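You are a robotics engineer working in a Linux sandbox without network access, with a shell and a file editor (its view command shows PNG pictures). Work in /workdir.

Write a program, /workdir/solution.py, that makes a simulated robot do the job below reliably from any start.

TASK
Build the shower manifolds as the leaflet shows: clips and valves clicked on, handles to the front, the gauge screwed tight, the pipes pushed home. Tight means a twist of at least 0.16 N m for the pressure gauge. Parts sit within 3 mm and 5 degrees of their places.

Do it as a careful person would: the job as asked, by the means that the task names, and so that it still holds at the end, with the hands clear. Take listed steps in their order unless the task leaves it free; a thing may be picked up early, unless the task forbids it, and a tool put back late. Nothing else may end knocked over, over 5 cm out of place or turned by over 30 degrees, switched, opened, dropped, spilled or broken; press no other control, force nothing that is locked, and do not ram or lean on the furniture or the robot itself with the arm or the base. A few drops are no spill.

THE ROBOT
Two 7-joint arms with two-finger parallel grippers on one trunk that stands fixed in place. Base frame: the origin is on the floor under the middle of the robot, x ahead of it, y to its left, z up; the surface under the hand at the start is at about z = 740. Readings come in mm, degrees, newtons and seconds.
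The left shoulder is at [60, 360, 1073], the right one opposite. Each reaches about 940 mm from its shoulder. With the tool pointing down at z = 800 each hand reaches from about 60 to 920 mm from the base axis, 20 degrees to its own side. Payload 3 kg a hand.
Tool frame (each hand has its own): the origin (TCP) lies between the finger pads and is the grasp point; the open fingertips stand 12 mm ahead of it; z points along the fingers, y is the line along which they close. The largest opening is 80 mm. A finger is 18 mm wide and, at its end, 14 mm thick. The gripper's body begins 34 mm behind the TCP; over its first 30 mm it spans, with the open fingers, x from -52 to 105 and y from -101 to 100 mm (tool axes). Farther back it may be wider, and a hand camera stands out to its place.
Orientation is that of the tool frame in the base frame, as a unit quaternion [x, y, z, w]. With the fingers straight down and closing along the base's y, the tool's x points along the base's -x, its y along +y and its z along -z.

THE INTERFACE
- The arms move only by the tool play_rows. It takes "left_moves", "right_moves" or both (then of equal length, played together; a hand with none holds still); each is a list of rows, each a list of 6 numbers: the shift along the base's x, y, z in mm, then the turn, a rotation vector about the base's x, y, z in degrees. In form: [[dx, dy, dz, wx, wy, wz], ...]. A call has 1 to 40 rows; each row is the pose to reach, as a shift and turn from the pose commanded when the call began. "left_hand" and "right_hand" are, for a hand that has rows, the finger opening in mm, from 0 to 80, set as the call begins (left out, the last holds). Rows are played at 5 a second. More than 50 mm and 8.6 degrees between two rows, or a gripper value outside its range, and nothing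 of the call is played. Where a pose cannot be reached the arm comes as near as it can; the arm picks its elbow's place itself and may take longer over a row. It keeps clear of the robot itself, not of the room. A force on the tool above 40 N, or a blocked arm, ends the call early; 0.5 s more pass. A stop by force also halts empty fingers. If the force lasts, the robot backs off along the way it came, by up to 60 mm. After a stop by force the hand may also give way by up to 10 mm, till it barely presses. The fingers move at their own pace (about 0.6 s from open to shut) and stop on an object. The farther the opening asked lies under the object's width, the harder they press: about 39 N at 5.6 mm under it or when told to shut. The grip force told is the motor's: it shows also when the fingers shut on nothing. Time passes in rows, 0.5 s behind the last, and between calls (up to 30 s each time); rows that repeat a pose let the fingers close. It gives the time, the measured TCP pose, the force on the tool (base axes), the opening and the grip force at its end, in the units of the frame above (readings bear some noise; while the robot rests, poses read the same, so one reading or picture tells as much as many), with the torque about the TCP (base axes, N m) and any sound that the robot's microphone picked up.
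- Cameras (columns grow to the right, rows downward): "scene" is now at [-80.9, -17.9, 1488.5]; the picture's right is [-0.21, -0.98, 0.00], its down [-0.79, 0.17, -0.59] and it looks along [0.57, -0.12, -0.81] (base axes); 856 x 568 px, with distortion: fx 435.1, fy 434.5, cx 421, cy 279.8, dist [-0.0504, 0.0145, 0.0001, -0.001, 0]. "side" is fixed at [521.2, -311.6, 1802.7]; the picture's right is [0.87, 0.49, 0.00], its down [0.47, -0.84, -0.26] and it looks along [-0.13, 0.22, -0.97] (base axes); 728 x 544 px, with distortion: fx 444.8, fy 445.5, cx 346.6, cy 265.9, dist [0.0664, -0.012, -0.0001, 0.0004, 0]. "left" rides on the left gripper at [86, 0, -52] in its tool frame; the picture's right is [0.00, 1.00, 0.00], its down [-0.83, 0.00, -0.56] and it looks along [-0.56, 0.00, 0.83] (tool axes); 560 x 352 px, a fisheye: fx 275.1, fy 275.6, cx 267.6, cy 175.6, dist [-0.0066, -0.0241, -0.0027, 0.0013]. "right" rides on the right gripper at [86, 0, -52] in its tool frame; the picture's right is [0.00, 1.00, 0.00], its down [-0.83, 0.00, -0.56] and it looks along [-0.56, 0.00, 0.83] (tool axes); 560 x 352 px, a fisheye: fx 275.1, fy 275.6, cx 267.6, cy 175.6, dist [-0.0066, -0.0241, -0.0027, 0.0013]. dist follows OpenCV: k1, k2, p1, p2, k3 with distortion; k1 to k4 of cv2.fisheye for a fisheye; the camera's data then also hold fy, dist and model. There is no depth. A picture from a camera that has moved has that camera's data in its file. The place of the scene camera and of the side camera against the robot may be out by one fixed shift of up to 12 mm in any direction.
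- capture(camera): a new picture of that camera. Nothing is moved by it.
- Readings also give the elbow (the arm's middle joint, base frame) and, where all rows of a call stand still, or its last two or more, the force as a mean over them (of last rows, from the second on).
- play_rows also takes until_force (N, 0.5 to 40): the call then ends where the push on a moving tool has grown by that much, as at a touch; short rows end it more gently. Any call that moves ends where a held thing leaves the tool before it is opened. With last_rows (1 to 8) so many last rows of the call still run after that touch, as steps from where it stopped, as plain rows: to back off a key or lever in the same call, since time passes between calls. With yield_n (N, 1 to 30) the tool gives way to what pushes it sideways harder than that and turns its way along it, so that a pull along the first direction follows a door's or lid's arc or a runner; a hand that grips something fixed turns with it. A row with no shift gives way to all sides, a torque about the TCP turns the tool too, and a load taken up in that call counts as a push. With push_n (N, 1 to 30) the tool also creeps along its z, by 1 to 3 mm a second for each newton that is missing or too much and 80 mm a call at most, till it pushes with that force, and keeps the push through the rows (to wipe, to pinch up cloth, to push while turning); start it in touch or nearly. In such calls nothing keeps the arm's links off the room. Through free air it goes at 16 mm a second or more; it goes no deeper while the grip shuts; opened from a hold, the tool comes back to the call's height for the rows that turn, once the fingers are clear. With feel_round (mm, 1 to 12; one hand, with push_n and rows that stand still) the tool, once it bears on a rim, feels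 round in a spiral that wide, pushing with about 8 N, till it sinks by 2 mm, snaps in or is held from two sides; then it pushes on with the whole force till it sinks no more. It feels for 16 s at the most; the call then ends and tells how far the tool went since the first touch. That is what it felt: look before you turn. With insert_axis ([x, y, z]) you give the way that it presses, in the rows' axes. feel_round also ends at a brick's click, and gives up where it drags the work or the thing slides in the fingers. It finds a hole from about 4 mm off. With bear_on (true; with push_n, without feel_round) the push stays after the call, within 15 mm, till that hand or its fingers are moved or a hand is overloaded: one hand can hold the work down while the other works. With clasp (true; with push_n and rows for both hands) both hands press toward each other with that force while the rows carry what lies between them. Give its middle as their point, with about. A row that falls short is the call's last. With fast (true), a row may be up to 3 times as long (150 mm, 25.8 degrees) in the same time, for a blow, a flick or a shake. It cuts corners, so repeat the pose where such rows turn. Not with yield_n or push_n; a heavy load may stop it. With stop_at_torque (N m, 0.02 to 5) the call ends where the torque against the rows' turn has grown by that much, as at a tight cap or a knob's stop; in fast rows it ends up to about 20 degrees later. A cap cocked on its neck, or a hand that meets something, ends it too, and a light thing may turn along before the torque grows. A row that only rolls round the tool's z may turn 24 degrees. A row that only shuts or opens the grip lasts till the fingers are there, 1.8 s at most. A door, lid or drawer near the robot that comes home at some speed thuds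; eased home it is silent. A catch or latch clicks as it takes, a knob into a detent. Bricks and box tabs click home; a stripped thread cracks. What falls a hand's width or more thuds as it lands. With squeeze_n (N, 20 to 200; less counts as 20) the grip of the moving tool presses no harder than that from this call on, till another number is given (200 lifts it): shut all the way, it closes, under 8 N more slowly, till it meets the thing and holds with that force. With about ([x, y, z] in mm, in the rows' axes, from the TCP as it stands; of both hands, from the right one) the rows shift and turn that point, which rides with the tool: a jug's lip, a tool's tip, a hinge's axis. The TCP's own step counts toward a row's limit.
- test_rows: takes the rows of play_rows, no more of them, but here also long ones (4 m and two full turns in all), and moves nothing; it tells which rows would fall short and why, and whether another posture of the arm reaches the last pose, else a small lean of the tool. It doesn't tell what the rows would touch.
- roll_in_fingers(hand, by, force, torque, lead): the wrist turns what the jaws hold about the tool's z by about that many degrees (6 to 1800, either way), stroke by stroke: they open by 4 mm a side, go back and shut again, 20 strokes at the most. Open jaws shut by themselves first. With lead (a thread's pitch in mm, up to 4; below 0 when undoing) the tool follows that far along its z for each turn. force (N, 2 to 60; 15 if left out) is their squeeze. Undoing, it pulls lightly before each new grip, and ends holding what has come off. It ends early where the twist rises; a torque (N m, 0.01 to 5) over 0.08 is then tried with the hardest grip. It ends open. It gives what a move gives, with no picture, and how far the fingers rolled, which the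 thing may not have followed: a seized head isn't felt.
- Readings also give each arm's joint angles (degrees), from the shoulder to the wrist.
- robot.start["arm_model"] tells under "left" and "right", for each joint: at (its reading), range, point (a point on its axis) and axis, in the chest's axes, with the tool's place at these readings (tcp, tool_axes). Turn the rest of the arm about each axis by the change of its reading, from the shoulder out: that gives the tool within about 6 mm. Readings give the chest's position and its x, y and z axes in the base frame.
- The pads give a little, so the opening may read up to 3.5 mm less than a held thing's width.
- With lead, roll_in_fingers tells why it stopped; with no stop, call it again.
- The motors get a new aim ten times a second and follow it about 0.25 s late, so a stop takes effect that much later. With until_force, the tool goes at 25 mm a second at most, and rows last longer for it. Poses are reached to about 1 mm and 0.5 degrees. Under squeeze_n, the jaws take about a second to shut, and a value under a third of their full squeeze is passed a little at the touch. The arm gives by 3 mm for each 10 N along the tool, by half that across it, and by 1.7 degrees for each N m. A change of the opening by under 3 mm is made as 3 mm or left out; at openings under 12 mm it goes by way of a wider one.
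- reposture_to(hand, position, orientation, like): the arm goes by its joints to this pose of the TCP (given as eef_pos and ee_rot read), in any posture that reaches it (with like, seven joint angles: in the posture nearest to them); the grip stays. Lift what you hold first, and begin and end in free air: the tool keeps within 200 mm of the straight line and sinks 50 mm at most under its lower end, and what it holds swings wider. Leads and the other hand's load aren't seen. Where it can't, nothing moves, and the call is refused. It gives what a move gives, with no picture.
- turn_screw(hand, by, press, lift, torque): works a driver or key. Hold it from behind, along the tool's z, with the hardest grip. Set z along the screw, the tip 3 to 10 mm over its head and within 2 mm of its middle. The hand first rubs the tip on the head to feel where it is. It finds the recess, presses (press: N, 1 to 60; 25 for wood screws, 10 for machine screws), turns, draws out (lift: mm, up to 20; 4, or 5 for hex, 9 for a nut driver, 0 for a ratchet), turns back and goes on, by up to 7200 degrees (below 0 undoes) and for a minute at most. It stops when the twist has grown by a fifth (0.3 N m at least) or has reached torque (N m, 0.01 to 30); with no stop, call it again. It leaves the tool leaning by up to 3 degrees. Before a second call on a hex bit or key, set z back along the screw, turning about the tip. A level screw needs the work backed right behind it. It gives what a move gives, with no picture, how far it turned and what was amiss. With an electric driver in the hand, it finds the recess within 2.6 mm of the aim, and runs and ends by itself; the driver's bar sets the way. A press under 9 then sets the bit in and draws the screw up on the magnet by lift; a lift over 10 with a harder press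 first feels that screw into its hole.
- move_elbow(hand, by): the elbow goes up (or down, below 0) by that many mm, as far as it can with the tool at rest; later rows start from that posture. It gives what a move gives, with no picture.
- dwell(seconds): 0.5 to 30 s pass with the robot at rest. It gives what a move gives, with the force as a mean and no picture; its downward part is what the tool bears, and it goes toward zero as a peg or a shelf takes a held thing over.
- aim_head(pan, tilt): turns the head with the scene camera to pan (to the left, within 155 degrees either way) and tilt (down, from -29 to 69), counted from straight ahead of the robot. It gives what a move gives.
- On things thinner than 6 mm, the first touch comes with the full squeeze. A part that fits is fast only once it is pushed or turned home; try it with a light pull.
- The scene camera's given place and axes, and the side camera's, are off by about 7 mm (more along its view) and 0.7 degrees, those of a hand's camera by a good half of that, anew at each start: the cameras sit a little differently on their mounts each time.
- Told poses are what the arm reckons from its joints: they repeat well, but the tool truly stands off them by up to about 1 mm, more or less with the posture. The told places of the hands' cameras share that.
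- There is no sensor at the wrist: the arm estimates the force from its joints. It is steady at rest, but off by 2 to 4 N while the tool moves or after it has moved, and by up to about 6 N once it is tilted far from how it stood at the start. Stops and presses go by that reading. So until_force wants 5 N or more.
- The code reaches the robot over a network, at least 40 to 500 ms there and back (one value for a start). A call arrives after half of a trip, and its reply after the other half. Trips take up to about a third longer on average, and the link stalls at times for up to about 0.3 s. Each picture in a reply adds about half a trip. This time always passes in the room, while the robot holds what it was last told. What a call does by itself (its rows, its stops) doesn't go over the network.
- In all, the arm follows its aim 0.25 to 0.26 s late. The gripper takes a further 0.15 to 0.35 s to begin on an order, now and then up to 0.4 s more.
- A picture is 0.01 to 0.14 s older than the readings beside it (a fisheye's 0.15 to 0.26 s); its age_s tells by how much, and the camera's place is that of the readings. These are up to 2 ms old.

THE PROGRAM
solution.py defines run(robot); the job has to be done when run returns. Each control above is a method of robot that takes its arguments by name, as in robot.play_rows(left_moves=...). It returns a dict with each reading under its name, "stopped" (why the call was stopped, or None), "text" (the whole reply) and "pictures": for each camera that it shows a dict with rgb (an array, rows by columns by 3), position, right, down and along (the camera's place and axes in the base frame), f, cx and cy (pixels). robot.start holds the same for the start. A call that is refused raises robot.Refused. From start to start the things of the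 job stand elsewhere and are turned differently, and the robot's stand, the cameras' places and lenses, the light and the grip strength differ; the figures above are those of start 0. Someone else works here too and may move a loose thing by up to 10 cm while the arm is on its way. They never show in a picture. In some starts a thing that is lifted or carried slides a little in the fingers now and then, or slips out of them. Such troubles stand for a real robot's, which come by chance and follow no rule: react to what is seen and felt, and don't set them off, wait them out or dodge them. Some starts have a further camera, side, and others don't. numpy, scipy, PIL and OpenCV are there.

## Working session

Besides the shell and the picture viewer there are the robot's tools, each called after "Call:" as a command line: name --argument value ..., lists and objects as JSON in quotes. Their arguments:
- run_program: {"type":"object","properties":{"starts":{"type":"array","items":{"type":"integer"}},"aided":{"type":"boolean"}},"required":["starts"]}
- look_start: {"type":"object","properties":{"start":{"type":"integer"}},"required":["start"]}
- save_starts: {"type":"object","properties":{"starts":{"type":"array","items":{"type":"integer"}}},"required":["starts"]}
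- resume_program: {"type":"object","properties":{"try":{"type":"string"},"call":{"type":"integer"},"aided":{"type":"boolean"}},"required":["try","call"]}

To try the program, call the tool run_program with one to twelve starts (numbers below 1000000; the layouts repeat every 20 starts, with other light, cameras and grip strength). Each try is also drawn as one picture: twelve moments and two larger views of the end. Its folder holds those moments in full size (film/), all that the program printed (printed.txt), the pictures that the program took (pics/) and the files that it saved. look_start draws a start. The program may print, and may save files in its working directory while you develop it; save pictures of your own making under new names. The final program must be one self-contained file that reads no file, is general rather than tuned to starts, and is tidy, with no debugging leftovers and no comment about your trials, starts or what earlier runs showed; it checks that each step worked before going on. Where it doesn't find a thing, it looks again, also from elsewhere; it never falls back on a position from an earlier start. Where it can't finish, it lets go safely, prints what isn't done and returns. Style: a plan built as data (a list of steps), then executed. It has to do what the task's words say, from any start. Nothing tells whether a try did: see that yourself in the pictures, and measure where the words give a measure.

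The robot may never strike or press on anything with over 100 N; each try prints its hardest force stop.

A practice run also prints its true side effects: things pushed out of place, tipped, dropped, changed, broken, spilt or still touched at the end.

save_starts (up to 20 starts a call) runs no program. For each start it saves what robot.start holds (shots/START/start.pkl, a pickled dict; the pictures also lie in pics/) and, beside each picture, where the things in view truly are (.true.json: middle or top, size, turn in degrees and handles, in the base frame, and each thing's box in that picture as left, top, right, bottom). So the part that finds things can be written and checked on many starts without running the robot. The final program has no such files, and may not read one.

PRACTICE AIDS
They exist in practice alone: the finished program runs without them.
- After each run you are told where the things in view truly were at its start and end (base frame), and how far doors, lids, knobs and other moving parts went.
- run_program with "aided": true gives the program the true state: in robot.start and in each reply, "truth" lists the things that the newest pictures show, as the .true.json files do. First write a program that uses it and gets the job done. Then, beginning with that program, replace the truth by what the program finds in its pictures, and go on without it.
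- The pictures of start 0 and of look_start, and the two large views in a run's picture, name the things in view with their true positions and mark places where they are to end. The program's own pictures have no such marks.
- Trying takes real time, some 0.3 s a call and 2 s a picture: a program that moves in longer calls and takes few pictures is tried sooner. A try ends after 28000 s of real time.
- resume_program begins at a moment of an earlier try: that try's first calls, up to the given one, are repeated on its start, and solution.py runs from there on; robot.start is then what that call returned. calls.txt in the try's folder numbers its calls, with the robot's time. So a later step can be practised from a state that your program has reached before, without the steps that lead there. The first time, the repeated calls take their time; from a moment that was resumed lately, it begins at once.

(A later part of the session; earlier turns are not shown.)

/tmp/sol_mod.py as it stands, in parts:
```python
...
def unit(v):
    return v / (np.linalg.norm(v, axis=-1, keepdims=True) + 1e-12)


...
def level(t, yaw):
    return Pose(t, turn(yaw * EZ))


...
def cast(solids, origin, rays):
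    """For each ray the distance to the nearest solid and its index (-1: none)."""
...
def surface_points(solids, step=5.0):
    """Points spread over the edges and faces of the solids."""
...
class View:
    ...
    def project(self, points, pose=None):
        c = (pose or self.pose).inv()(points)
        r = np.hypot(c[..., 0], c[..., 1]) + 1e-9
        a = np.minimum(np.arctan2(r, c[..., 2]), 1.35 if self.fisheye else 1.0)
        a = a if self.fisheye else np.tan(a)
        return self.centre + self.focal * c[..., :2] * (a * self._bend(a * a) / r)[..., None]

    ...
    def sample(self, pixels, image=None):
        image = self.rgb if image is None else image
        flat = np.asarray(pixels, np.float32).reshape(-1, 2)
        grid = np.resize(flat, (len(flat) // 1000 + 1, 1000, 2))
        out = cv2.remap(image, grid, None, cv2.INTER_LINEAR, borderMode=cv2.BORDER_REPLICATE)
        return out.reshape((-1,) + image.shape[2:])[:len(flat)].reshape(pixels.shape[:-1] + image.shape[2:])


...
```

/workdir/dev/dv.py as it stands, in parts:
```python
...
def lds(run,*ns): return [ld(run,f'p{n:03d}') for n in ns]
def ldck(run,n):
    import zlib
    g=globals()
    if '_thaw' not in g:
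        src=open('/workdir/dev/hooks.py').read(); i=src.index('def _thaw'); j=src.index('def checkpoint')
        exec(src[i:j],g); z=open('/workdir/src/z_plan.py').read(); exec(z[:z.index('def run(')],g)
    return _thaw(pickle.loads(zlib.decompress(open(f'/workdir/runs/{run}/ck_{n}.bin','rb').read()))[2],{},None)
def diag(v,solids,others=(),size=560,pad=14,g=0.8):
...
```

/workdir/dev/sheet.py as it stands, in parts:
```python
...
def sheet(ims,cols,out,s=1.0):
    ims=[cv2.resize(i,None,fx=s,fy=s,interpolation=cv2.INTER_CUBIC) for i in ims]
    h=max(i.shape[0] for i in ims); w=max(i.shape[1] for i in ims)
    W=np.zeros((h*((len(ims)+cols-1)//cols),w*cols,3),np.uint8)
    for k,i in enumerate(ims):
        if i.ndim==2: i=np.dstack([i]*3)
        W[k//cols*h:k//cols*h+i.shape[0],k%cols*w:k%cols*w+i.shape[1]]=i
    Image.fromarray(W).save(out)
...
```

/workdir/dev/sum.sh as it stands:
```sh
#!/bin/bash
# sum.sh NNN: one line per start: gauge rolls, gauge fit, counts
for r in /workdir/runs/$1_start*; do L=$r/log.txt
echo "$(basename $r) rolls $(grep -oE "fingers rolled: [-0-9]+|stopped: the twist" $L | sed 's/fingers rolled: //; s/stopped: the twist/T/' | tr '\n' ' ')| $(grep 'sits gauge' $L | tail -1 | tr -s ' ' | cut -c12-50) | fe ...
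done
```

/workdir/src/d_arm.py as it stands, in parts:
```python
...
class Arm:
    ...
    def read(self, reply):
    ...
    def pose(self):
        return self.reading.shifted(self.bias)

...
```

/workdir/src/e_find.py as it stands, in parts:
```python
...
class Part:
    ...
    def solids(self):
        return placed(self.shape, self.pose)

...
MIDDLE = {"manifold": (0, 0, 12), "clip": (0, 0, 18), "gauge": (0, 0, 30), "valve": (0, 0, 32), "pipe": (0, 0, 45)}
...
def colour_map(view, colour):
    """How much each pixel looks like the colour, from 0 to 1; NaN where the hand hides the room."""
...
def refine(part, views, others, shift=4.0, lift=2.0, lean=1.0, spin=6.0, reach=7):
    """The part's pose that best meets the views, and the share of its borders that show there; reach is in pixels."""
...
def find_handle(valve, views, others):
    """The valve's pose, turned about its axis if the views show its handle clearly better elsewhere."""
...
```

Call:
run_program --starts '[500,501,502,503,504,505,506,507,508,509]'

```text
start 500: the program ran to its end; ended at 629 s after 357 calls; force stops 0; side effects: none; picture: runs/039_start500/film.png
truly, at the start (base frame, mm): hot manifold middle [460.0, 282.0, 785.0], turned 1.0 degrees; red pipe tail middle [553.0, -386.0, 797.0], turned -90.0 degrees; red pipe tail middle [553.0, -461.0, 797.0], turned -90.0 degrees; cold manifold middle [461.0, 201.0, 785.0], turned 1.0 degrees; blue pipe tail middle [478.0, -386.0, 797.0], turned -90.0 degrees; blue pipe tail middle [478.0, -461.0, 797.0], turned -90.0 degrees; blue pipe tail middle [479.0, -536.0, 797.0], turned -90.0 degrees; red push-fit valve middle [395.0, -387.0, 784.0], turned -90.0 degrees; red push-fit valve middle [395.0, -462.0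, 784.0], turned -90.0 degrees; blue push-fit valve middle [315.0, -388.0, 784.0], turned -90.0 degrees; blue push-fit valve middle [315.0, -463.0, 784.0], turned -90.0 degrees; blue push-fit valve middle [316.0, -538.0, 784.0], turned -90.0 degrees; saddle clip middle [347.0, 122.0, 767.0], turned -89.0 degrees; saddle clip middle [427.0, 123.0, 767.0], turned -89.0 degrees; saddle clip middle [507.0, 124.0, 767.0], turned -89.0 degrees; saddle clip middle [599.0, 136.0, 760.0], turned -123.0 degrees
truly, at the end (base frame, mm): hot manifold middle [505.0, -90.0, 784.0], turned -90.0 degrees; red pipe tail middle [505.0, -111.0, 876.0], turned -90.0 degrees; red pipe tail middle [506.0, -56.0, 876.0], turned -89.0 degrees; cold manifold middle [395.0, -88.0, 784.0], turned -90.0 degrees; blue pipe tail middle [396.0, -110.0, 876.0], turned -89.0 degrees; blue pipe tail middle [395.0, -164.0, 876.0], turned -89.0 degrees; blue pipe tail middle [396.0, -54.0, 876.0], turned -89.0 degrees; red push-fit valve middle [497.0, -111.0, 821.0], turned -91.0 degrees; red push-fit valve middle [497.0, -56.0, 821.0], turned -90.0 degrees; blue push-fit valve middle [388.0, -109.0, 821.0], turned -89.0 degrees; blue push-fit valve middle [387.0, -164.0, 821.0], turned -90.0 degrees; blue push-fit valve middle [387.0, -54.0, 821.0], turned -90.0 degrees; saddle clip middle [395.0, -18.0, 777.0], turned -90.0 degrees; saddle clip middle [505.0, -18.0, 777.0], turned -90.0 degrees; saddle clip middle [395.0, -202.0, 777.0], turned -90.0 degrees; saddle clip middle [505.0, -202.0, 777.0], turned 90.0 degrees

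start 501: the program ran to its end; ended at 710 s after 353 calls; force stops 0; side effects: none; picture: runs/039_start501/film.png
truly, at the start (base frame, mm): hot manifold middle [534.0, 238.0, 785.0], turned 0.0 degrees; red pipe tail middle [653.0, -405.0, 797.0], turned -92.0 degrees; red pipe tail middle [650.0, -480.0, 797.0], turned -92.0 degrees; cold manifold middle [534.0, 157.0, 785.0], turned 0.0 degrees; blue pipe tail middle [578.0, -402.0, 797.0], turned -92.0 degrees; blue pipe tail middle [575.0, -477.0, 797.0], turned -92.0 degrees; blue pipe tail middle [573.0, -552.0, 797.0], turned -92.0 degrees; red push-fit valve middle [496.0, -399.0, 784.0], turned -92.0 degrees; red push-fit valve middle [489.0, -469.0, 784.0], turned 45.0 degrees; blue push-fit valve middle [416.0, -396.0, 784.0], turned -92.0 degrees; blue push-fit valve middle [413.0, -471.0, 784.0], turned -92.0 degrees; blue push-fit valve middle [410.0, -546.0, 784.0], turned -92.0 degrees; saddle clip middle [444.0, 69.0, 760.0], turned 178.0 degrees; saddle clip middle [500.0, 80.0, 767.0], turned -90.0 degrees; saddle clip middle [580.0, 80.0, 767.0], turned -90.0 degrees; saddle clip middle [660.0, 80.0, 767.0], turned -90.0 degrees
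truly, at the end (base frame, mm): hot manifold middle [605.0, -140.0, 784.0], turned -90.0 degrees; red pipe tail middle [605.0, -161.0, 876.0], turned -93.0 degrees; red pipe tail middle [606.0, -106.0, 876.0], turned -91.0 degrees; cold manifold middle [495.0, -140.0, 784.0], turned -90.0 degrees; blue pipe tail middle [496.0, -106.0, 876.0], turned -92.0 degrees; blue pipe tail middle [496.0, -216.0, 876.0], turned -92.0 degrees; blue pipe tail middle [496.0, -161.0, 876.0], turned -92.0 degrees; red push-fit valve middle [597.0, -106.0, 821.0], turned -90.0 degrees; red push-fit valve middle [597.0, -161.0, 821.0], turned -91.0 degrees; blue push-fit valve middle [487.0, -161.0, 821.0], turned -90.0 degrees; blue push-fit valve middle [487.0, -106.0, 821.0], turned -90.0 degrees; blue push-fit valve middle [487.0, -216.0, 821.0], turned -90.0 degrees; saddle clip middle [605.0, -252.0, 777.0], turned 90.0 degrees; saddle clip middle [605.0, -68.0, 777.0], turned -90.0 degrees; saddle clip middle [495.0, -68.0, 777.0], turned -90.0 degrees; saddle clip middle [495.0, -252.0, 777.0], turned -90.0 degrees
cold manifold: a clip is not where it was

start 502: the program ran to its end; ended at 623 s after 348 calls; force stops 0; side effects: none; picture: runs/039_start502/film.png
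truly, at the start (base frame, mm): hot manifold middle [558.0, 373.0, 785.0], turned 1.0 degrees; red pipe tail middle [644.0, -262.0, 797.0], turned -90.0 degrees; red pipe tail middle [643.0, -337.0, 797.0], turned -90.0 degrees; cold manifold middle [559.0, 292.0, 785.0], turned 1.0 degrees; blue pipe tail middle [569.0, -261.0, 797.0], turned -90.0 degrees; blue pipe tail middle [568.0, -336.0, 797.0], turned -90.0 degrees; blue pipe tail middle [568.0, -411.0, 797.0], turned -90.0 degrees; red push-fit valve middle [486.0, -261.0, 784.0], turned -90.0 degrees; red push-fit valve middle [486.0, -336.0, 784.0], turned -90.0 degrees; blue push-fit valve middle [406.0, -261.0, 784.0], turned -90.0 degrees; blue push-fit valve middle [406.0, -336.0, 784.0], turned -90.0 degrees; blue push-fit valve middle [405.0, -411.0, 784.0], turned -90.0 degrees; saddle clip middle [460.0, 214.0, 760.0], turned 88.0 degrees; saddle clip middle [526.0, 215.0, 767.0], turned -89.0 degrees; saddle clip middle [606.0, 216.0, 767.0], turned -89.0 degrees; saddle clip middle [702.0, 207.0, 760.0], turned -5.0 degrees
truly, at the end (base frame, mm): hot manifold middle [605.0, 10.0, 784.0], turned -90.0 degrees; red pipe tail middle [605.0, -11.0, 876.0], turned -89.0 degrees; red pipe tail middle [605.0, 43.0, 876.0], turned -90.0 degrees; cold manifold middle [495.0, 11.0, 784.0], turned -90.0 degrees; blue pipe tail middle [496.0, 45.0, 876.0], turned -89.0 degrees; blue pipe tail middle [496.0, -10.0, 876.0], turned -91.0 degrees; blue pipe tail middle [496.0, -65.0, 876.0], turned -90.0 degrees; red push-fit valve middle [597.0, 44.0, 821.0], turned -91.0 degrees; red push-fit valve middle [597.0, -11.0, 821.0], turned -89.0 degrees; blue push-fit valve middle [488.0, 45.0, 821.0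], turned -90.0 degrees; blue push-fit valve middle [488.0, -65.0, 821.0], turned -90.0 degrees; blue push-fit valve middle [488.0, -10.0, 821.0], turned -91.0 degrees; saddle clip middle [495.0, -102.0, 777.0], turned 89.0 degrees; saddle clip middle [605.0, 82.0, 777.0], turned -90.0 degrees; saddle clip middle [495.0, 82.0, 777.0], turned -90.0 degrees; saddle clip middle [605.0, -102.0, 777.0], turned 91.0 degrees

start 503: the program ran to its end; ended at 718 s after 393 calls; force stops 0; side effects: none; picture: runs/039_start503/film.png
truly, at the start (base frame, mm): hot manifold middle [434.0, 238.0, 785.0], turned 0.0 degrees; red pipe tail middle [538.0, -410.0, 797.0], turned -89.0 degrees; red pipe tail middle [539.0, -485.0, 797.0], turned -89.0 degrees; cold manifold middle [434.0, 157.0, 785.0], turned 0.0 degrees; blue pipe tail middle [463.0, -410.0, 797.0], turned -89.0 degrees; blue pipe tail middle [464.0, -485.0, 797.0], turned -89.0 degrees; blue pipe tail middle [465.0, -560.0, 797.0], turned -89.0 degrees; red push-fit valve middle [381.0, -411.0, 784.0], turned -89.0 degrees; red push-fit valve middle [381.0, -486.0, 784.0], turned -89.0 degrees; blue push-fit valve middle [301.0, -412.0, 784.0], turned -89.0 degrees; blue push-fit valve middle [284.0, -463.0, 763.0], turned 124.0 degrees; blue push-fit valve middle [302.0, -562.0, 784.0], turned -89.0 degrees; saddle clip middle [320.0, 80.0, 767.0], turned -90.0 degrees; saddle clip middle [388.0, 67.0, 760.0], turned 117.0 degrees; saddle clip middle [480.0, 80.0, 767.0], turned -90.0 degrees; saddle clip middle [560.0, 80.0, 767.0], turned -90.0 degrees
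truly, at the end (base frame, mm): hot manifold middle [505.0, -140.0, 784.0], turned -90.0 degrees; red pipe tail middle [505.0, -106.0, 876.0], turned -90.0 degrees; red pipe tail middle [505.0, -161.0, 876.0], turned -91.0 degrees; cold manifold middle [395.0, -140.0, 784.0], turned -90.0 degrees; blue pipe tail middle [396.0, -161.0, 876.0], turned -90.0 degrees; blue pipe tail middle [397.0, -217.0, 876.0], turned -89.0 degrees; blue pipe tail middle [396.0, -106.0, 876.0], turned -89.0 degrees; red push-fit valve middle [497.0, -161.0, 821.0], turned -91.0 degrees; red push-fit valve middle [497.0, -106.0, 821.0], turned -91.0 degrees; blue push-fit valve middle [388.0, -161.0, 821.0], turned -91.0 degrees; blue push-fit valve middle [388.0, -216.0, 821.0], turned -89.0 degrees; blue push-fit valve middle [388.0, -106.0, 821.0], turned -90.0 degrees; saddle clip middle [505.0, -68.0, 777.0], turned -90.0 degrees; saddle clip middle [505.0, -252.0, 777.0], turned 90.0 degrees; saddle clip middle [395.0, -68.0, 777.0], turned -90.0 degrees; saddle clip middle [395.0, -252.0, 777.0], turned -91.0 degrees

start 504: the program ran to its end; ended at 793 s after 441 calls; force stops 0; side effects: none; picture: runs/039_start504/film.png
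truly, at the start (base frame, mm): hot manifold middle [476.0, 429.0, 785.0], turned -1.0 degrees; red pipe tail middle [605.0, -253.0, 797.0], turned -96.0 degrees; red pipe tail middle [597.0, -328.0, 797.0], turned -96.0 degrees; cold manifold middle [474.0, 348.0, 785.0], turned -1.0 degrees; blue pipe tail middle [530.0, -246.0, 797.0], turned -96.0 degrees; blue pipe tail middle [522.0, -321.0, 797.0], turned -96.0 degrees; blue pipe tail middle [515.0, -395.0, 797.0], turned -96.0 degrees; red push-fit valve middle [424.0, -255.0, 763.0], turned -134.0 degrees; red push-fit valve middle [440.0, -313.0, 784.0], turned -96.0 degrees; blue push-fit valve middle [368.0, -230.0, 784.0], turned -96.0 degrees; blue push-fit valve middle [361.0, -305.0, 784.0], turned -96.0 degrees; blue push-fit valve middle [353.0, -379.0, 784.0], turned -96.0 degrees; saddle clip middle [374.0, 274.0, 760.0], turned 146.0 degrees; saddle clip middle [439.0, 272.0, 767.0], turned -91.0 degrees; saddle clip middle [519.0, 271.0, 767.0], turned -91.0 degrees; saddle clip middle [599.0, 269.0, 767.0], turned -91.0 degrees
truly, at the end (base frame, mm): hot manifold middle [555.0, 63.0, 784.0], turned -90.0 degrees; red pipe tail middle [555.0, 96.0, 876.0], turned -66.0 degrees; red pipe tail middle [555.0, 42.0, 876.0], turned -66.0 degrees; cold manifold middle [445.0, 60.0, 784.0], turned -90.0 degrees; blue pipe tail middle [446.0, 39.0, 876.0], turned -95.0 degrees; blue pipe tail middle [446.0, -16.0, 876.0], turned -94.0 degrees; blue pipe tail middle [446.0, 95.0, 876.0], turned -91.0 degrees; red push-fit valve middle [547.0, 42.0, 821.0], turned -90.0 degrees; red push-fit valve middle [547.0, 96.0, 821.0], turned -90.0 degrees; blue push-fit valve middle [438.0, 95.0, 821.0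], turned -90.0 degrees; blue push-fit valve middle [438.0, 39.0, 821.0], turned -90.0 degrees; blue push-fit valve middle [438.0, -16.0, 821.0], turned -90.0 degrees; saddle clip middle [555.0, -52.0, 777.0], turned -90.0 degrees; saddle clip middle [445.0, -52.0, 777.0], turned -90.0 degrees; saddle clip middle [555.0, 132.0, 777.0], turned -90.0 degrees; saddle clip middle [445.0, 132.0, 777.0], turned -90.0 degrees
red valve 1: the red valve slipped out of the fingers

start 505: the program ran to its end; ended at 656 s after 369 calls; force stops 0; side effects: none; picture: runs/039_start505/film.png
truly, at the start (base frame, mm): hot manifold middle [534.0, 388.0, 785.0], turned 0.0 degrees; red pipe tail middle [634.0, -236.0, 797.0], turned -89.0 degrees; red pipe tail middle [635.0, -311.0, 797.0], turned -89.0 degrees; cold manifold middle [534.0, 307.0, 785.0], turned 0.0 degrees; blue pipe tail middle [559.0, -237.0, 797.0], turned -89.0 degrees; blue pipe tail middle [560.0, -312.0, 797.0], turned -89.0 degrees; blue pipe tail middle [560.0, -387.0, 797.0], turned -89.0 degrees; red push-fit valve middle [476.0, -238.0, 784.0], turned -89.0 degrees; red push-fit valve middle [477.0, -313.0, 784.0], turned -89.0 degrees; blue push-fit valve middle [396.0, -238.0, 784.0], turned -89.0 degrees; blue push-fit valve middle [397.0, -313.0, 784.0], turned -89.0 degrees; blue push-fit valve middle [389.0, -429.0, 759.0], turned -90.0 degrees; saddle clip middle [424.0, 215.0, 760.0], turned -169.0 degrees; saddle clip middle [500.0, 230.0, 767.0], turned -90.0 degrees; saddle clip middle [580.0, 230.0, 767.0], turned -90.0 degrees; saddle clip middle [675.0, 217.0, 760.0], turned 144.0 degrees
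truly, at the end (base frame, mm): hot manifold middle [605.0, 11.0, 784.0], turned -90.0 degrees; red pipe tail middle [634.0, -236.0, 797.0], turned -89.0 degrees; red pipe tail middle [635.0, -311.0, 797.0], turned -89.0 degrees; cold manifold middle [495.0, 10.0, 784.0], turned -90.0 degrees; blue pipe tail middle [559.0, -237.0, 797.0], turned -89.0 degrees; blue pipe tail middle [560.0, -312.0, 797.0], turned -89.0 degrees; blue pipe tail middle [560.0, -387.0, 797.0], turned -89.0 degrees; red push-fit valve middle [598.0, 45.0, 821.0], turned -91.0 degrees; red push-fit valve middle [597.0, -10.0, 821.0], turned -92.0 degrees; blue push-fit valve middle [488.0, 45.0, 821.0], turned -91.0 degrees; blue push-fit valve middle [488.0, -11.0, 821.0], turned -91.0 degrees; blue push-fit valve middle [389.0, -429.0, 759.0], turned -90.0 degrees; saddle clip middle [495.0, -102.0, 777.0], turned 90.0 degrees; saddle clip middle [605.0, 82.0, 777.0], turned -90.0 degrees; saddle clip middle [495.0, 82.0, 777.0], turned -90.0 degrees; saddle clip middle [605.0, -102.0, 777.0], turned 90.0 degrees
blue valve 3: no hand can get at a blue valve
blue valve 3: no hand can get at a blue valve
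blue valve 3: no hand can get at a blue valve
blue valve 3: no hand can get at a blue valve
blue valve 3: no hand can get at a blue valve
blue valve 3: no hand can get at a blue valve
blue valve 3: no hand can get at a blue valve
blue valve 3: no hand can get at a blue valve
not done: blue valve 3, check before the pipes, red pipe 1, red pipe 2, blue pipe 1, blue pipe 2, blue pipe 3, final check, clearing the hands

start 506: the program ran to its end; ended at 642 s after 367 calls; force stops 1, the hardest at 40 N; side effects: none; picture: runs/039_start506/film.png
truly, at the start (base frame, mm): hot manifold middle [511.0, 229.0, 785.0], turned 2.0 degrees; red pipe tail middle [652.0, -425.0, 797.0], turned -88.0 degrees; red pipe tail middle [655.0, -500.0, 797.0], turned -88.0 degrees; cold manifold middle [514.0, 148.0, 785.0], turned 2.0 degrees; blue pipe tail middle [577.0, -428.0, 797.0], turned -88.0 degrees; blue pipe tail middle [580.0, -503.0, 797.0], turned -88.0 degrees; blue pipe tail middle [582.0, -578.0, 797.0], turned -88.0 degrees; red push-fit valve middle [494.0, -431.0, 784.0], turned -88.0 degrees; red push-fit valve middle [497.0, -506.0, 784.0], turned -88.0 degrees; blue push-fit valve middle [414.0, -433.0, 784.0], turned -88.0 degrees; blue push-fit valve middle [417.0, -508.0, 784.0], turned -88.0 degrees; blue push-fit valve middle [420.0, -583.0, 784.0], turned -88.0 degrees; saddle clip middle [402.0, 67.0, 767.0], turned -88.0 degrees; saddle clip middle [501.0, 63.0, 760.0], turned -65.0 degrees; saddle clip middle [580.0, 60.0, 760.0], turned -155.0 degrees; saddle clip middle [642.0, 75.0, 767.0], turned -88.0 degrees
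truly, at the end (base frame, mm): hot manifold middle [605.0, -140.0, 784.0], turned -90.0 degrees; red pipe tail middle [606.0, -106.0, 876.0], turned -88.0 degrees; red pipe tail middle [606.0, -161.0, 876.0], turned -90.0 degrees; cold manifold middle [495.0, -140.0, 784.0], turned -90.0 degrees; blue pipe tail middle [496.0, -106.0, 876.0], turned -88.0 degrees; blue pipe tail middle [496.0, -161.0, 876.0], turned -89.0 degrees; blue pipe tail middle [495.0, -216.0, 876.0], turned -88.0 degrees; red push-fit valve middle [597.0, -161.0, 821.0], turned -91.0 degrees; red push-fit valve middle [597.0, -106.0, 821.0], turned -90.0 degrees; blue push-fit valve middle [488.0, -106.0, 821.0], turned -90.0 degrees; blue push-fit valve middle [487.0, -161.0, 821.0], turned -91.0 degrees; blue push-fit valve middle [487.0, -216.0, 821.0], turned -90.0 degrees; saddle clip middle [495.0, -68.0, 777.0], turned -91.0 degrees; saddle clip middle [495.0, -252.0, 777.0], turned 90.0 degrees; saddle clip middle [605.0, -252.0, 777.0], turned 90.0 degrees; saddle clip middle [605.0, -68.0, 777.0], turned -90.0 degrees

start 507: the program ran to its end; ended at 1120 s after 510 calls; force stops 0; side effects: none; picture: runs/039_start507/film.png
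truly, at the start (base frame, mm): hot manifold middle [445.0, 280.0, 785.0], turned 0.0 degrees; red pipe tail middle [534.0, -383.0, 797.0], turned -89.0 degrees; red pipe tail middle [535.0, -458.0, 797.0], turned -89.0 degrees; cold manifold middle [445.0, 199.0, 785.0], turned 0.0 degrees; blue pipe tail middle [459.0, -384.0, 797.0], turned -89.0 degrees; blue pipe tail middle [460.0, -459.0, 797.0], turned -89.0 degrees; blue pipe tail middle [461.0, -534.0, 797.0], turned -89.0 degrees; red push-fit valve middle [376.0, -386.0, 784.0], turned -89.0 degrees; red push-fit valve middle [386.0, -487.0, 764.0], turned 86.0 degrees; blue push-fit valve middle [325.0, -411.0, 763.0], turned -57.0 degrees; blue push-fit valve middle [297.0, -462.0, 784.0], turned -89.0 degrees; blue push-fit valve middle [299.0, -537.0, 784.0], turned -89.0 degrees; saddle clip middle [350.0, 132.0, 760.0], turned -113.0 degrees; saddle clip middle [426.0, 117.0, 760.0], turned -10.0 degrees; saddle clip middle [489.0, 140.0, 760.0], turned -173.0 degrees; saddle clip middle [571.0, 122.0, 767.0], turned -90.0 degrees
truly, at the end (base frame, mm): hot manifold middle [505.0, -88.0, 784.0], turned -90.0 degrees; red pipe tail middle [506.0, -54.0, 876.0], turned -88.0 degrees; red pipe tail middle [506.0, -109.0, 876.0], turned -88.0 degrees; cold manifold middle [395.0, -90.0, 784.0], turned -90.0 degrees; blue pipe tail middle [395.0, -55.0, 876.0], turned -89.0 degrees; blue pipe tail middle [395.0, -111.0, 876.0], turned -89.0 degrees; blue pipe tail middle [396.0, -166.0, 876.0], turned -88.0 degrees; red push-fit valve middle [497.0, -109.0, 821.0], turned -90.0 degrees; red push-fit valve middle [497.0, -54.0, 821.0], turned -90.0 degrees; blue push-fit valve middle [388.0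, -166.0, 821.0], turned -89.0 degrees; blue push-fit valve middle [388.0, -111.0, 821.0], turned -90.0 degrees; blue push-fit valve middle [388.0, -56.0, 821.0], turned -91.0 degrees; saddle clip middle [395.0, -18.0, 777.0], turned 90.0 degrees; saddle clip middle [395.0, -202.0, 777.0], turned 90.0 degrees; saddle clip middle [505.0, -18.0, 777.0], turned 90.0 degrees; saddle clip middle [505.0, -202.0, 777.0], turned 90.0 degrees
red valve 1: the red valve slipped out of the fingers
blue valve 3: the blue valve is not where it was

start 508: the program ran to its end; ended at 825 s after 451 calls; force stops 0; side effects: none; picture: runs/039_start508/film.png
truly, at the start (base frame, mm): hot manifold middle [470.0, 430.0, 785.0], turned 1.0 degrees; red pipe tail middle [603.0, -220.0, 797.0], turned -95.0 degrees; red pipe tail middle [597.0, -295.0, 797.0], turned -95.0 degrees; cold manifold middle [472.0, 349.0, 785.0], turned 1.0 degrees; blue pipe tail middle [529.0, -214.0, 797.0], turned -95.0 degrees; blue pipe tail middle [522.0, -289.0, 797.0], turned -95.0 degrees; blue pipe tail middle [516.0, -363.0, 797.0], turned -95.0 degrees; red push-fit valve middle [446.0, -207.0, 784.0], turned -95.0 degrees; red push-fit valve middle [440.0, -282.0, 784.0], turned -95.0 degrees; blue push-fit valve middle [366.0, -200.0, 784.0], turned -95.0 degrees; blue push-fit valve middle [341.0, -265.0, 763.0], turned 157.0 degrees; blue push-fit valve middle [354.0, -350.0, 784.0], turned -95.0 degrees; saddle clip middle [360.0, 270.0, 767.0], turned -89.0 degrees; saddle clip middle [440.0, 272.0, 767.0], turned -89.0 degrees; saddle clip middle [516.0, 291.0, 760.0], turned 57.0 degrees; saddle clip middle [600.0, 275.0, 767.0], turned -89.0 degrees
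truly, at the end (base frame, mm): hot manifold middle [555.0, 60.0, 784.0], turned -90.0 degrees; red pipe tail middle [555.0, 38.0, 876.0], turned -93.0 degrees; red pipe tail middle [555.0, 93.0, 876.0], turned -94.0 degrees; cold manifold middle [445.0, 60.0, 784.0], turned -90.0 degrees; blue pipe tail middle [445.0, 93.0, 876.0], turned -94.0 degrees; blue pipe tail middle [446.0, -17.0, 876.0], turned -91.0 degrees; blue pipe tail middle [445.0, 39.0, 876.0], turned -94.0 degrees; red push-fit valve middle [547.0, 94.0, 821.0], turned -91.0 degrees; red push-fit valve middle [547.0, 39.0, 821.0], turned -90.0 degrees; blue push-fit valve middle [437.0, 94.0, 821.0], turned -90.0 degrees; blue push-fit valve middle [438.0, -17.0, 821.0], turned -88.0 degrees; blue push-fit valve middle [437.0, 39.0, 821.0], turned -89.0 degrees; saddle clip middle [445.0, -52.0, 777.0], turned -90.0 degrees; saddle clip middle [555.0, 132.0, 777.0], turned 90.0 degrees; saddle clip middle [555.0, -52.0, 777.0], turned 90.0 degrees; saddle clip middle [445.0, 132.0, 777.0], turned -90.0 degrees
hot left clip: the clip is not where it was

start 509: the program ran to its end; ended at 735 s after 395 calls; force stops 0; side effects: none; picture: runs/039_start509/film.png
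truly, at the start (base frame, mm): hot manifold middle [468.0, 378.0, 785.0], turned 2.0 degrees; red pipe tail middle [604.0, -293.0, 797.0], turned -94.0 degrees; red pipe tail middle [599.0, -368.0, 797.0], turned -94.0 degrees; cold manifold middle [471.0, 297.0, 785.0], turned 2.0 degrees; blue pipe tail middle [530.0, -288.0, 797.0], turned -94.0 degrees; blue pipe tail middle [524.0, -362.0, 797.0], turned -94.0 degrees; blue pipe tail middle [518.0, -437.0, 797.0], turned -94.0 degrees; red push-fit valve middle [447.0, -281.0, 784.0], turned -94.0 degrees; red push-fit valve middle [441.0, -356.0, 784.0], turned -94.0 degrees; blue push-fit valve middle [367.0, -275.0, 784.0], turned -94.0 degrees; blue push-fit valve middle [386.0, -318.0, 763.0], turned 43.0 degrees; blue push-fit valve middle [356.0, -425.0, 784.0], turned -94.0 degrees; saddle clip middle [359.0, 216.0, 767.0], turned -88.0 degrees; saddle clip middle [439.0, 219.0, 767.0], turned -88.0 degrees; saddle clip middle [519.0, 222.0, 767.0], turned -88.0 degrees; saddle clip middle [599.0, 225.0, 767.0], turned -88.0 degrees
truly, at the end (base frame, mm): hot manifold middle [555.0, 10.0, 784.0], turned -90.0 degrees; red pipe tail middle [555.0, 44.0, 876.0], turned -94.0 degrees; red pipe tail middle [556.0, -11.0, 876.0], turned -92.0 degrees; cold manifold middle [445.0, 10.0, 784.0], turned -90.0 degrees; blue pipe tail middle [445.0, -11.0, 876.0], turned -93.0 degrees; blue pipe tail middle [445.0, -67.0, 876.0], turned -92.0 degrees; blue pipe tail middle [446.0, 44.0, 876.0], turned -94.0 degrees; red push-fit valve middle [547.0, 44.0, 821.0], turned -90.0 degrees; red push-fit valve middle [547.0, -11.0, 821.0], turned -89.0 degrees; blue push-fit valve middle [437.0, 44.0, 821.0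], turned -91.0 degrees; blue push-fit valve middle [437.0, -66.0, 821.0], turned -89.0 degrees; blue push-fit valve middle [437.0, -11.0, 821.0], turned -89.0 degrees; saddle clip middle [555.0, -102.0, 777.0], turned -90.0 degrees; saddle clip middle [555.0, 82.0, 777.0], turned -90.0 degrees; saddle clip middle [445.0, 82.0, 777.0], turned -91.0 degrees; saddle clip middle [445.0, -102.0, 777.0], turned -90.0 degrees
gauge: the gauge slipped out of the fingers
```

```bash
cd /workdir && dev/sum.sh 039; grep -n -A1 "checkpoint" runs/039_start505/log.txt | grep -B1 "blue valve 3" | head; awk '/## blue valve 3/{c++} c==1' runs/039_start505/log.txt | cut -c1-220 | head -40
```

```text
039_start500 rolls 1050 389 T 2 T |  0.91 [ 0.8 -0.1 -1. ] [ 0.4 -0.3 -0. ] | felt 1 firmer 1 aside 1 meet 1 pop 0 thud 0 repost 0 real 1019 cpu 31
039_start501 rolls 1050 395 T 1 T |  0.92 [ 0.6 0.1 -0.6] [ 0.8 -0.6 -0.1] | felt 1 firmer 1 aside 0 meet 1 pop 0 thud 0 repost 0 real 1090 cpu 31
039_start502 rolls 970 466 T 1 T |  0.87 [ 0.1 0.2 -1. ] [ 0.7 -0.4 -0.1] | felt 0 firmer 0 aside 0 meet 2 pop 0 thud 0 repost 1 real 1006 cpu 31
039_start503 rolls 1050 389 T 1 T |  0.91 [ 0.4 0.4 -0.1] [ 1.4 -0.4 -0. ] | felt 0 firmer 1 aside 1 meet 2 pop 0 thud 0 repost 0 real 1136 cpu 40
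039_start504 rolls 1030 414 T 8 T |  0.9 [ 0.3 0.3 -0.8] [ 1.2 -0.8 0. ] | felt 0 firmer 1 aside 2 meet 3 pop 0 thud 0 repost 2 real 1308 cpu 40
039_start505 rolls 970 466 T 1 T |  0.94 [-0.7 0.3 -0.5] [ 0. -0.1 -0. ] | felt 1 firmer 0 aside 1 meet 2 pop 0 thud 0 repost 0 real 982 cpu 35
039_start506 rolls 1040 389 T 1 T |  0.93 [ 0.3 -0. -0.5] [ 0.6 -0.2 -0.1] | felt 0 firmer 1 aside 1 meet 2 pop 0 thud 0 repost 0 real 1025 cpu 32
039_start507 rolls 980 447 T 2 T |  0.92 [ 0.2 0. -0.2] [ 0.8 -0.5 -0.2] | felt 2 firmer 0 aside 2 meet 6 pop 0 thud 0 repost 0 real 1760 cpu 43
039_start508 rolls 1030 415 T 1 T |  0.82 [ 0.5 0.5 -0.6] [ 1.6 -1.1 -0.1] | felt 1 firmer 5 aside 1 meet 2 pop 0 thud 0 repost 0 real 1233 cpu 37
039_start509 rolls 1030 415 T 2 T |  0.88 [ 0.6 -0.3 -0.3] [ 0.8 -0.6 -0.1] | felt 0 firmer 1 aside 1 meet 1 pop 0 thud 0 repost 0 real 1161 cpu 33
387:== checkpoint 13 call 256 picture 58 real 799 cpu 22
388-## blue valve 3
--
403:== checkpoint 14 call 271 picture 63 real 828 cpu 24
404-## blue valve 3
--
419:== checkpoint 15 call 286 picture 68 real 856 cpu 26
420-## blue valve 3
--
435:== checkpoint 16 call 301 picture 73 real 882 cpu 28
## blue valve 3
  [533.1] R at [ 388.1 -427.3  857. ] ypr [-3.2  4.3 89.4] err [-0.6 -0.3  0.3] F [-0.3  0.   0.9] T [-0.02, -0.11, -0.18] op 80.0 g 0.1 q [ 64 -73 -90 160 -87  78 -45] {'right_hand': 80.0}  
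  [533.1] R picture p059 off [-0.2 -0.3  0.4] bias [-0.8  1.2 -1.2]
  [535.6] R at [ 388.8 -387.   849.4] ypr [-23.4  23.8  86.7] err [-0.4  0.1 -0.3] F [-0.6 -0.9 -0.2] T [0.02, -0.2, -0.18] op 80.0 g 0.1 q [ 88 -59 -89 159 -89  89 -22] {'right_hand': 80.0}  
  [535.6] R picture p060 off [-0.   0.1 -0. ] bias [-0.7  1.2 -1.1]
  examine 0.63 [ 389.2 -421.1  763.1] [ 1.  -0.2 -0.1]
  waist 0.73
!! TROUBLE blue valve 3 no hand can get at a blue valve
  [540.7] R at [ 351.5 -421.7  969.4] ypr [ 0.3 12.2  0. ] err [ 0.  -0.4 -0.2] F [ 1.4 -0.6  0.9] T [0.06, 0.13, -0.27] op 80.0 g 0.1 q [ 56 -68 -66 157 -52  88  34] {'right_hand': 80.0}  
  [540.7] R picture p061 off [-0.1 -0.  -0.1] bias [-0.7  1.3 -1.1]
  [543.6] R at [ 387.4 -422.3  972.7] ypr [-8.8 20.7 44.7] err [ 0.3 -0.2 -0.1] F [-1.7 -1.9  1.1] T [0.26, -0.17, -0.15] op 80.0 g 0.1 q [ 73 -63 -69 149 -59  99  -1] {'right_hand': 80.0}  
  [543.6] R picture p062 off [ 0.3 -0.2  0.1] bias [-0.7  1.2 -1.1]
  [546.5] R at [ 387.6 -460.4  958.3] ypr [-7.8  7.9 89.5] err [-0.3  0.2 -0.7] F [-0.7 -0.7  0.9] T [0.09, -0.25, -0.15] op 80.0 g 0.0 q [ 60 -82 -70 158 -76  96 -50] {'right_hand': 80.0}  
  [546.5] R picture p063 off [-0.2  0.1 -0.4] bias [-0.7  1.2 -1.1]
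  found blue valve [ 389.3 -421.7  762.8] [ 1.  -0.2 -0.1] 0.84
== checkpoint 14 call 271 picture 63 real 828 cpu 24
```

```bash
cd /workdir && python3 - <<'E'
exec(open('/workdir/dev/dv.py').read())
crew=ldck('039_start505',14); b=crew.bench
p=[p for p in b.loose if p.kind=='valve'][0]
print(p.pose.R, p.middle, b.trays['right'].t, b.table)
vs=lds('039_start505',59,60,61,62,63)
sheet([np.ascontiguousarray(v.rgb.astype(np.uint8)[::-1,::-1]) for v in vs[:3]]+[diag(v,p.solids,b.solids(p),size=400) for v in vs[:3]],3,'/tmp/a.png')
E
```

```text
[[ 0.08 -0.    1.  ]
 [-0.21 -0.98  0.01]
 [ 0.97 -0.21 -0.07]] [ 389.25 -421.66  762.82] [ 514.61 -310.45  751.83] 739.8329237555557
```

View /tmp/a.png

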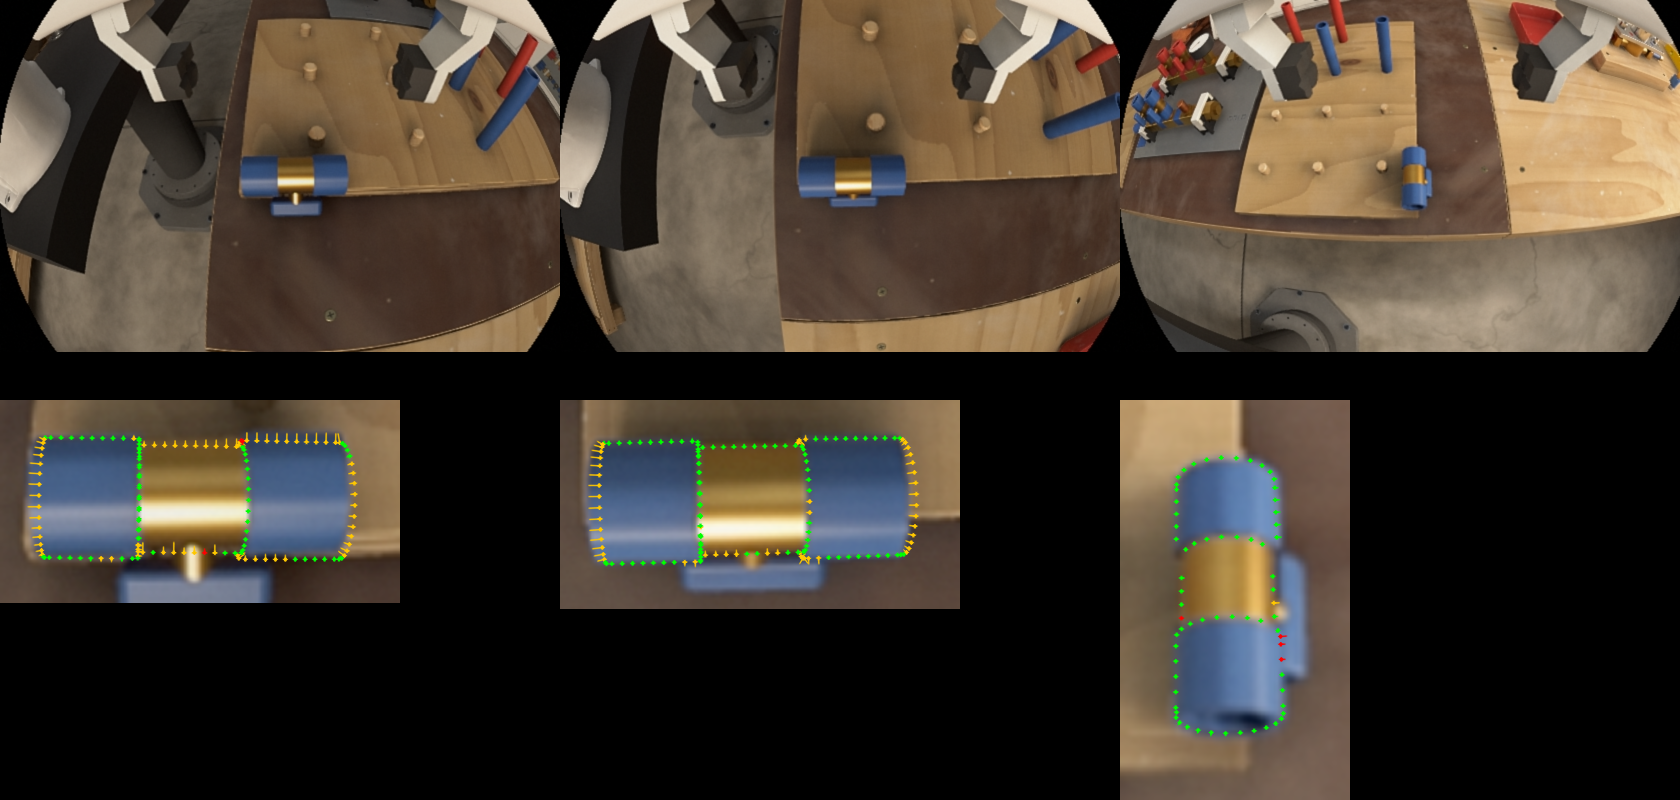

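```bash
cd /workdir && grep -n "found blue valve\|found.*valve" runs/039_start505/log.txt | head; python3 - <<'E'
exec(open('/workdir/dev/dv.py').read())
crew=ldck('039_start505',14); b=crew.bench
p=[p for p in b.loose if p.kind=='valve'][0]
for ns in ((59,60),(61,62,63)):
    vs=lds('039_start505',*ns); o=b.solids(p)
    pose,share=refine(p,vs,o,lift=0.6,lean=0.5); print('fit',share,pose.R[:,0],pose.R[:,2])
    h=find_handle(Part(p.kind,p.colour,pose),vs,o); print('handle',h.R[:,0])
    for fr in (dict(lift=0.6,lean=0.5),dict(lift=3,lean=6)):
        pose2,share=refine(Part(p.kind,p.colour,h),vs,o,**fr); print('rival',share,pose2.R[:,0],pose2.R[:,2],pose2(MIDDLE['valve']))
crew=ldck('039_start505',3); b=crew.bench
print([(p.middle,p.pose.R[:,0],p.pose.R[:,2],p.score) for p in b.loose if p.kind=='valve' and p.lying])
E
```

```text
54:  found red valve [ 483.4 -235.9  783.4] [-0.  0.  1.] 0.96
55:  found red valve [ 484.3 -311.1  783.6] [0. 0. 1.] 0.89
56:  found blue valve [ 403.6 -237.   783.7] [0. 0. 1.] 0.95
57:  found blue valve [ 404.3 -311.8  783.7] [0. 0. 1.] 0.95
59:  found blue valve [ 388.7 -422.7  763.3] [ 1.   0.2 -0.1] 0.79
402:  found blue valve [ 389.3 -421.7  762.8] [ 1.  -0.2 -0.1] 0.84
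418:  found blue valve [ 389.  -421.9  764.2] [ 1.  -0.2 -0.1] 0.78
434:  found blue valve [ 389.3 -421.6  763.3] [ 1.  -0.2 -0.1] 0.84
450:  found blue valve [ 389.  -421.7  763.8] [ 1.  -0.2 -0.1] 0.83
466:  found blue valve [ 389.  -421.5  762.8] [ 1.  -0.2 -0.1] 0.85
fit 0.6344827586206897 [ 0.08 -0.21  0.97] [ 1.    0.02 -0.07]
handle [ 0.08 -0.21  0.97]
rival 0.6275862068965518 [ 0.07 -0.21  0.97] [ 1.    0.02 -0.07] [ 389.11 -421.1   762.89]
rival 0.6962457337883959 [ 0.01 -0.21  0.98] [ 1.    0.01 -0.01] [ 389.67 -421.34  764.27]
fit 0.8535564853556485 [ 0.08 -0.21  0.97] [ 1.    0.01 -0.07]
handle [ 0.08 -0.21  0.97]
rival 0.8565400843881856 [ 0.08 -0.21  0.97] [ 1.    0.01 -0.08] [ 389.25 -421.64  762.71]
rival 0.8577405857740585 [ 0.08 -0.21  0.97] [ 1.    0.01 -0.08] [ 389.25 -421.64  762.71]
[(array([ 388.74, -422.66,  763.27]), array([0.07, 0.2 , 0.98]), array([ 1.  , -0.01, -0.07]), 0.7921153846153846)]
```

```bash
cd /workdir && python3 - <<'E'
exec(open('/workdir/dev/dv.py').read())
crew=ldck('039_start505',14); b=crew.bench
valve=[p for p in b.loose if p.kind=='valve'][0]
ims=[]
for ns in ((59,60),(61,62,63)):
    views=lds('039_start505',*ns); others=b.solids(valve)
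    points = surface_points(valve.shape[-1:], 4.0)
    body = valve.solids[:3]
    out=[]
    for yaw in range(0,360,10):
        handle=(valve.pose @ level((0, 0, 0), yaw))(points); total=0;n=0
        for view in views:
            rays = unit(handle - view.pose.t)
            clear = cast(body, view.pose.t, rays)[1] < 0
            if clear.any(): total+=np.nansum(view.sample(view.project(handle[clear]), colour_map(view, valve.colour)) - 0.45); n+=clear.sum()
        out.append((yaw,round(total),n))
    print(out)
    ims+=[np.ascontiguousarray(np.repeat(np.nan_to_num(colour_map(v,'blue'))[::-1,::-1,None]*255,3,2).astype(np.uint8)) for v in views[:2]]
v=lds('039_start505',59)[0]; print(v.rgb[::-1,::-1][203:214,296], v.rgb[::-1,::-1][160:195:4,260])
sheet(ims,2,'/tmp/a.png')
E
```

```text
[(0, 0, 0), (10, 0, 0), (20, -15, np.int64(34)), (30, -31, np.int64(69)), (40, -50, np.int64(115)), (50, -79, np.int64(177)), (60, -96, np.int64(217)), (70, -107, np.int64(239)), (80, -113, np.int64(252)), (90, -115, np.int64(256)), (100, -115, np.int64(256)), (110, -115, np.int64(256)), (120, -113, np.int64(251)), (130, -104, np.int64(231)), (140, -86, np.int64(197)), (150, -64, np.int64(148)), (160, -38, np.int64(86)), (170, -22, np.int64(52)), (180, -5, np.int64(15)), (190, -8, np.int64(30)), (200, -8, np.int64(58)), (210, -23, np.int64(96)), (220, -47, np.int64(159)), (230, -57, np.int64(204)), (240, -69, np.int64(236)), (250, -72, np.int64(251)), (260, -72, np.int64(256)), (270, -69, np.int64(256)), (280, -68, np.int64(256)), (290, -68, np.int64(252)), (300, -55, np.int64(239)), (310, -44, np.int64(210)), (320, -43, np.int64(160)), (330, -30, np.int64(99)), (340, -15, np.int64(59)), (350, -15, np.int64(34))]
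[(0, 0, 0), (10, -7, np.int64(15)), (20, -34, np.int64(75)), (30, -68, np.int64(152)), (40, -111, np.int64(247)), (50, -140, np.int64(311)), (60, -162, np.int64(360)), (70, -171, np.int64(380)), (80, -173, np.int64(384)), (90, -173, np.int64(384)), (100, -173, np.int64(384)), (110, -171, np.int64(379)), (120, -164, np.int64(365)), (130, -145, np.int64(323)), (140, -112, np.int64(250)), (150, -71, np.int64(162)), (160, -30, np.int64(67)), (170, -13, np.int64(30)), (180, 0, 0), (190, -10, np.int64(41)), (200, -14, np.int64(109)), (210, -30, np.int64(189)), (220, -58, np.int64(283)), (230, -81, np.int64(338)), (240, -95, np.int64(370)), (250, -103, np.int64(384)), (260, -105, np.int64(384)), (270, -102, np.int64(384)), (280, -95, np.int64(384)), (290, -83, np.int64(379)), (300, -54, np.int64(344)), (310, -32, np.int64(286)), (320, -30, np.int64(204)), (330, -28, np.int64(122)), (340, -15, np.int64(53)), (350, -6, np.int64(14))]
[[214. 196. 163.]
 [182. 171. 156.]
 [122. 120. 125.]
 [104. 108. 125.]
 [105. 111. 133.]
 [105. 113. 134.]
 [103. 110. 132.]
 [103. 109. 131.]
 [103. 110. 132.]
 [103. 111. 133.]
 [101. 109. 132.]] [[ 36.  51.  81.]
 [ 43.  65. 101.]
 [ 49.  74. 115.]
 [ 51.  77. 116.]
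 [ 59.  81. 120.]
 [113. 122. 147.]
 [109. 120. 144.]
 [ 86. 102. 132.]
 [ 52.  75. 111.]]
```

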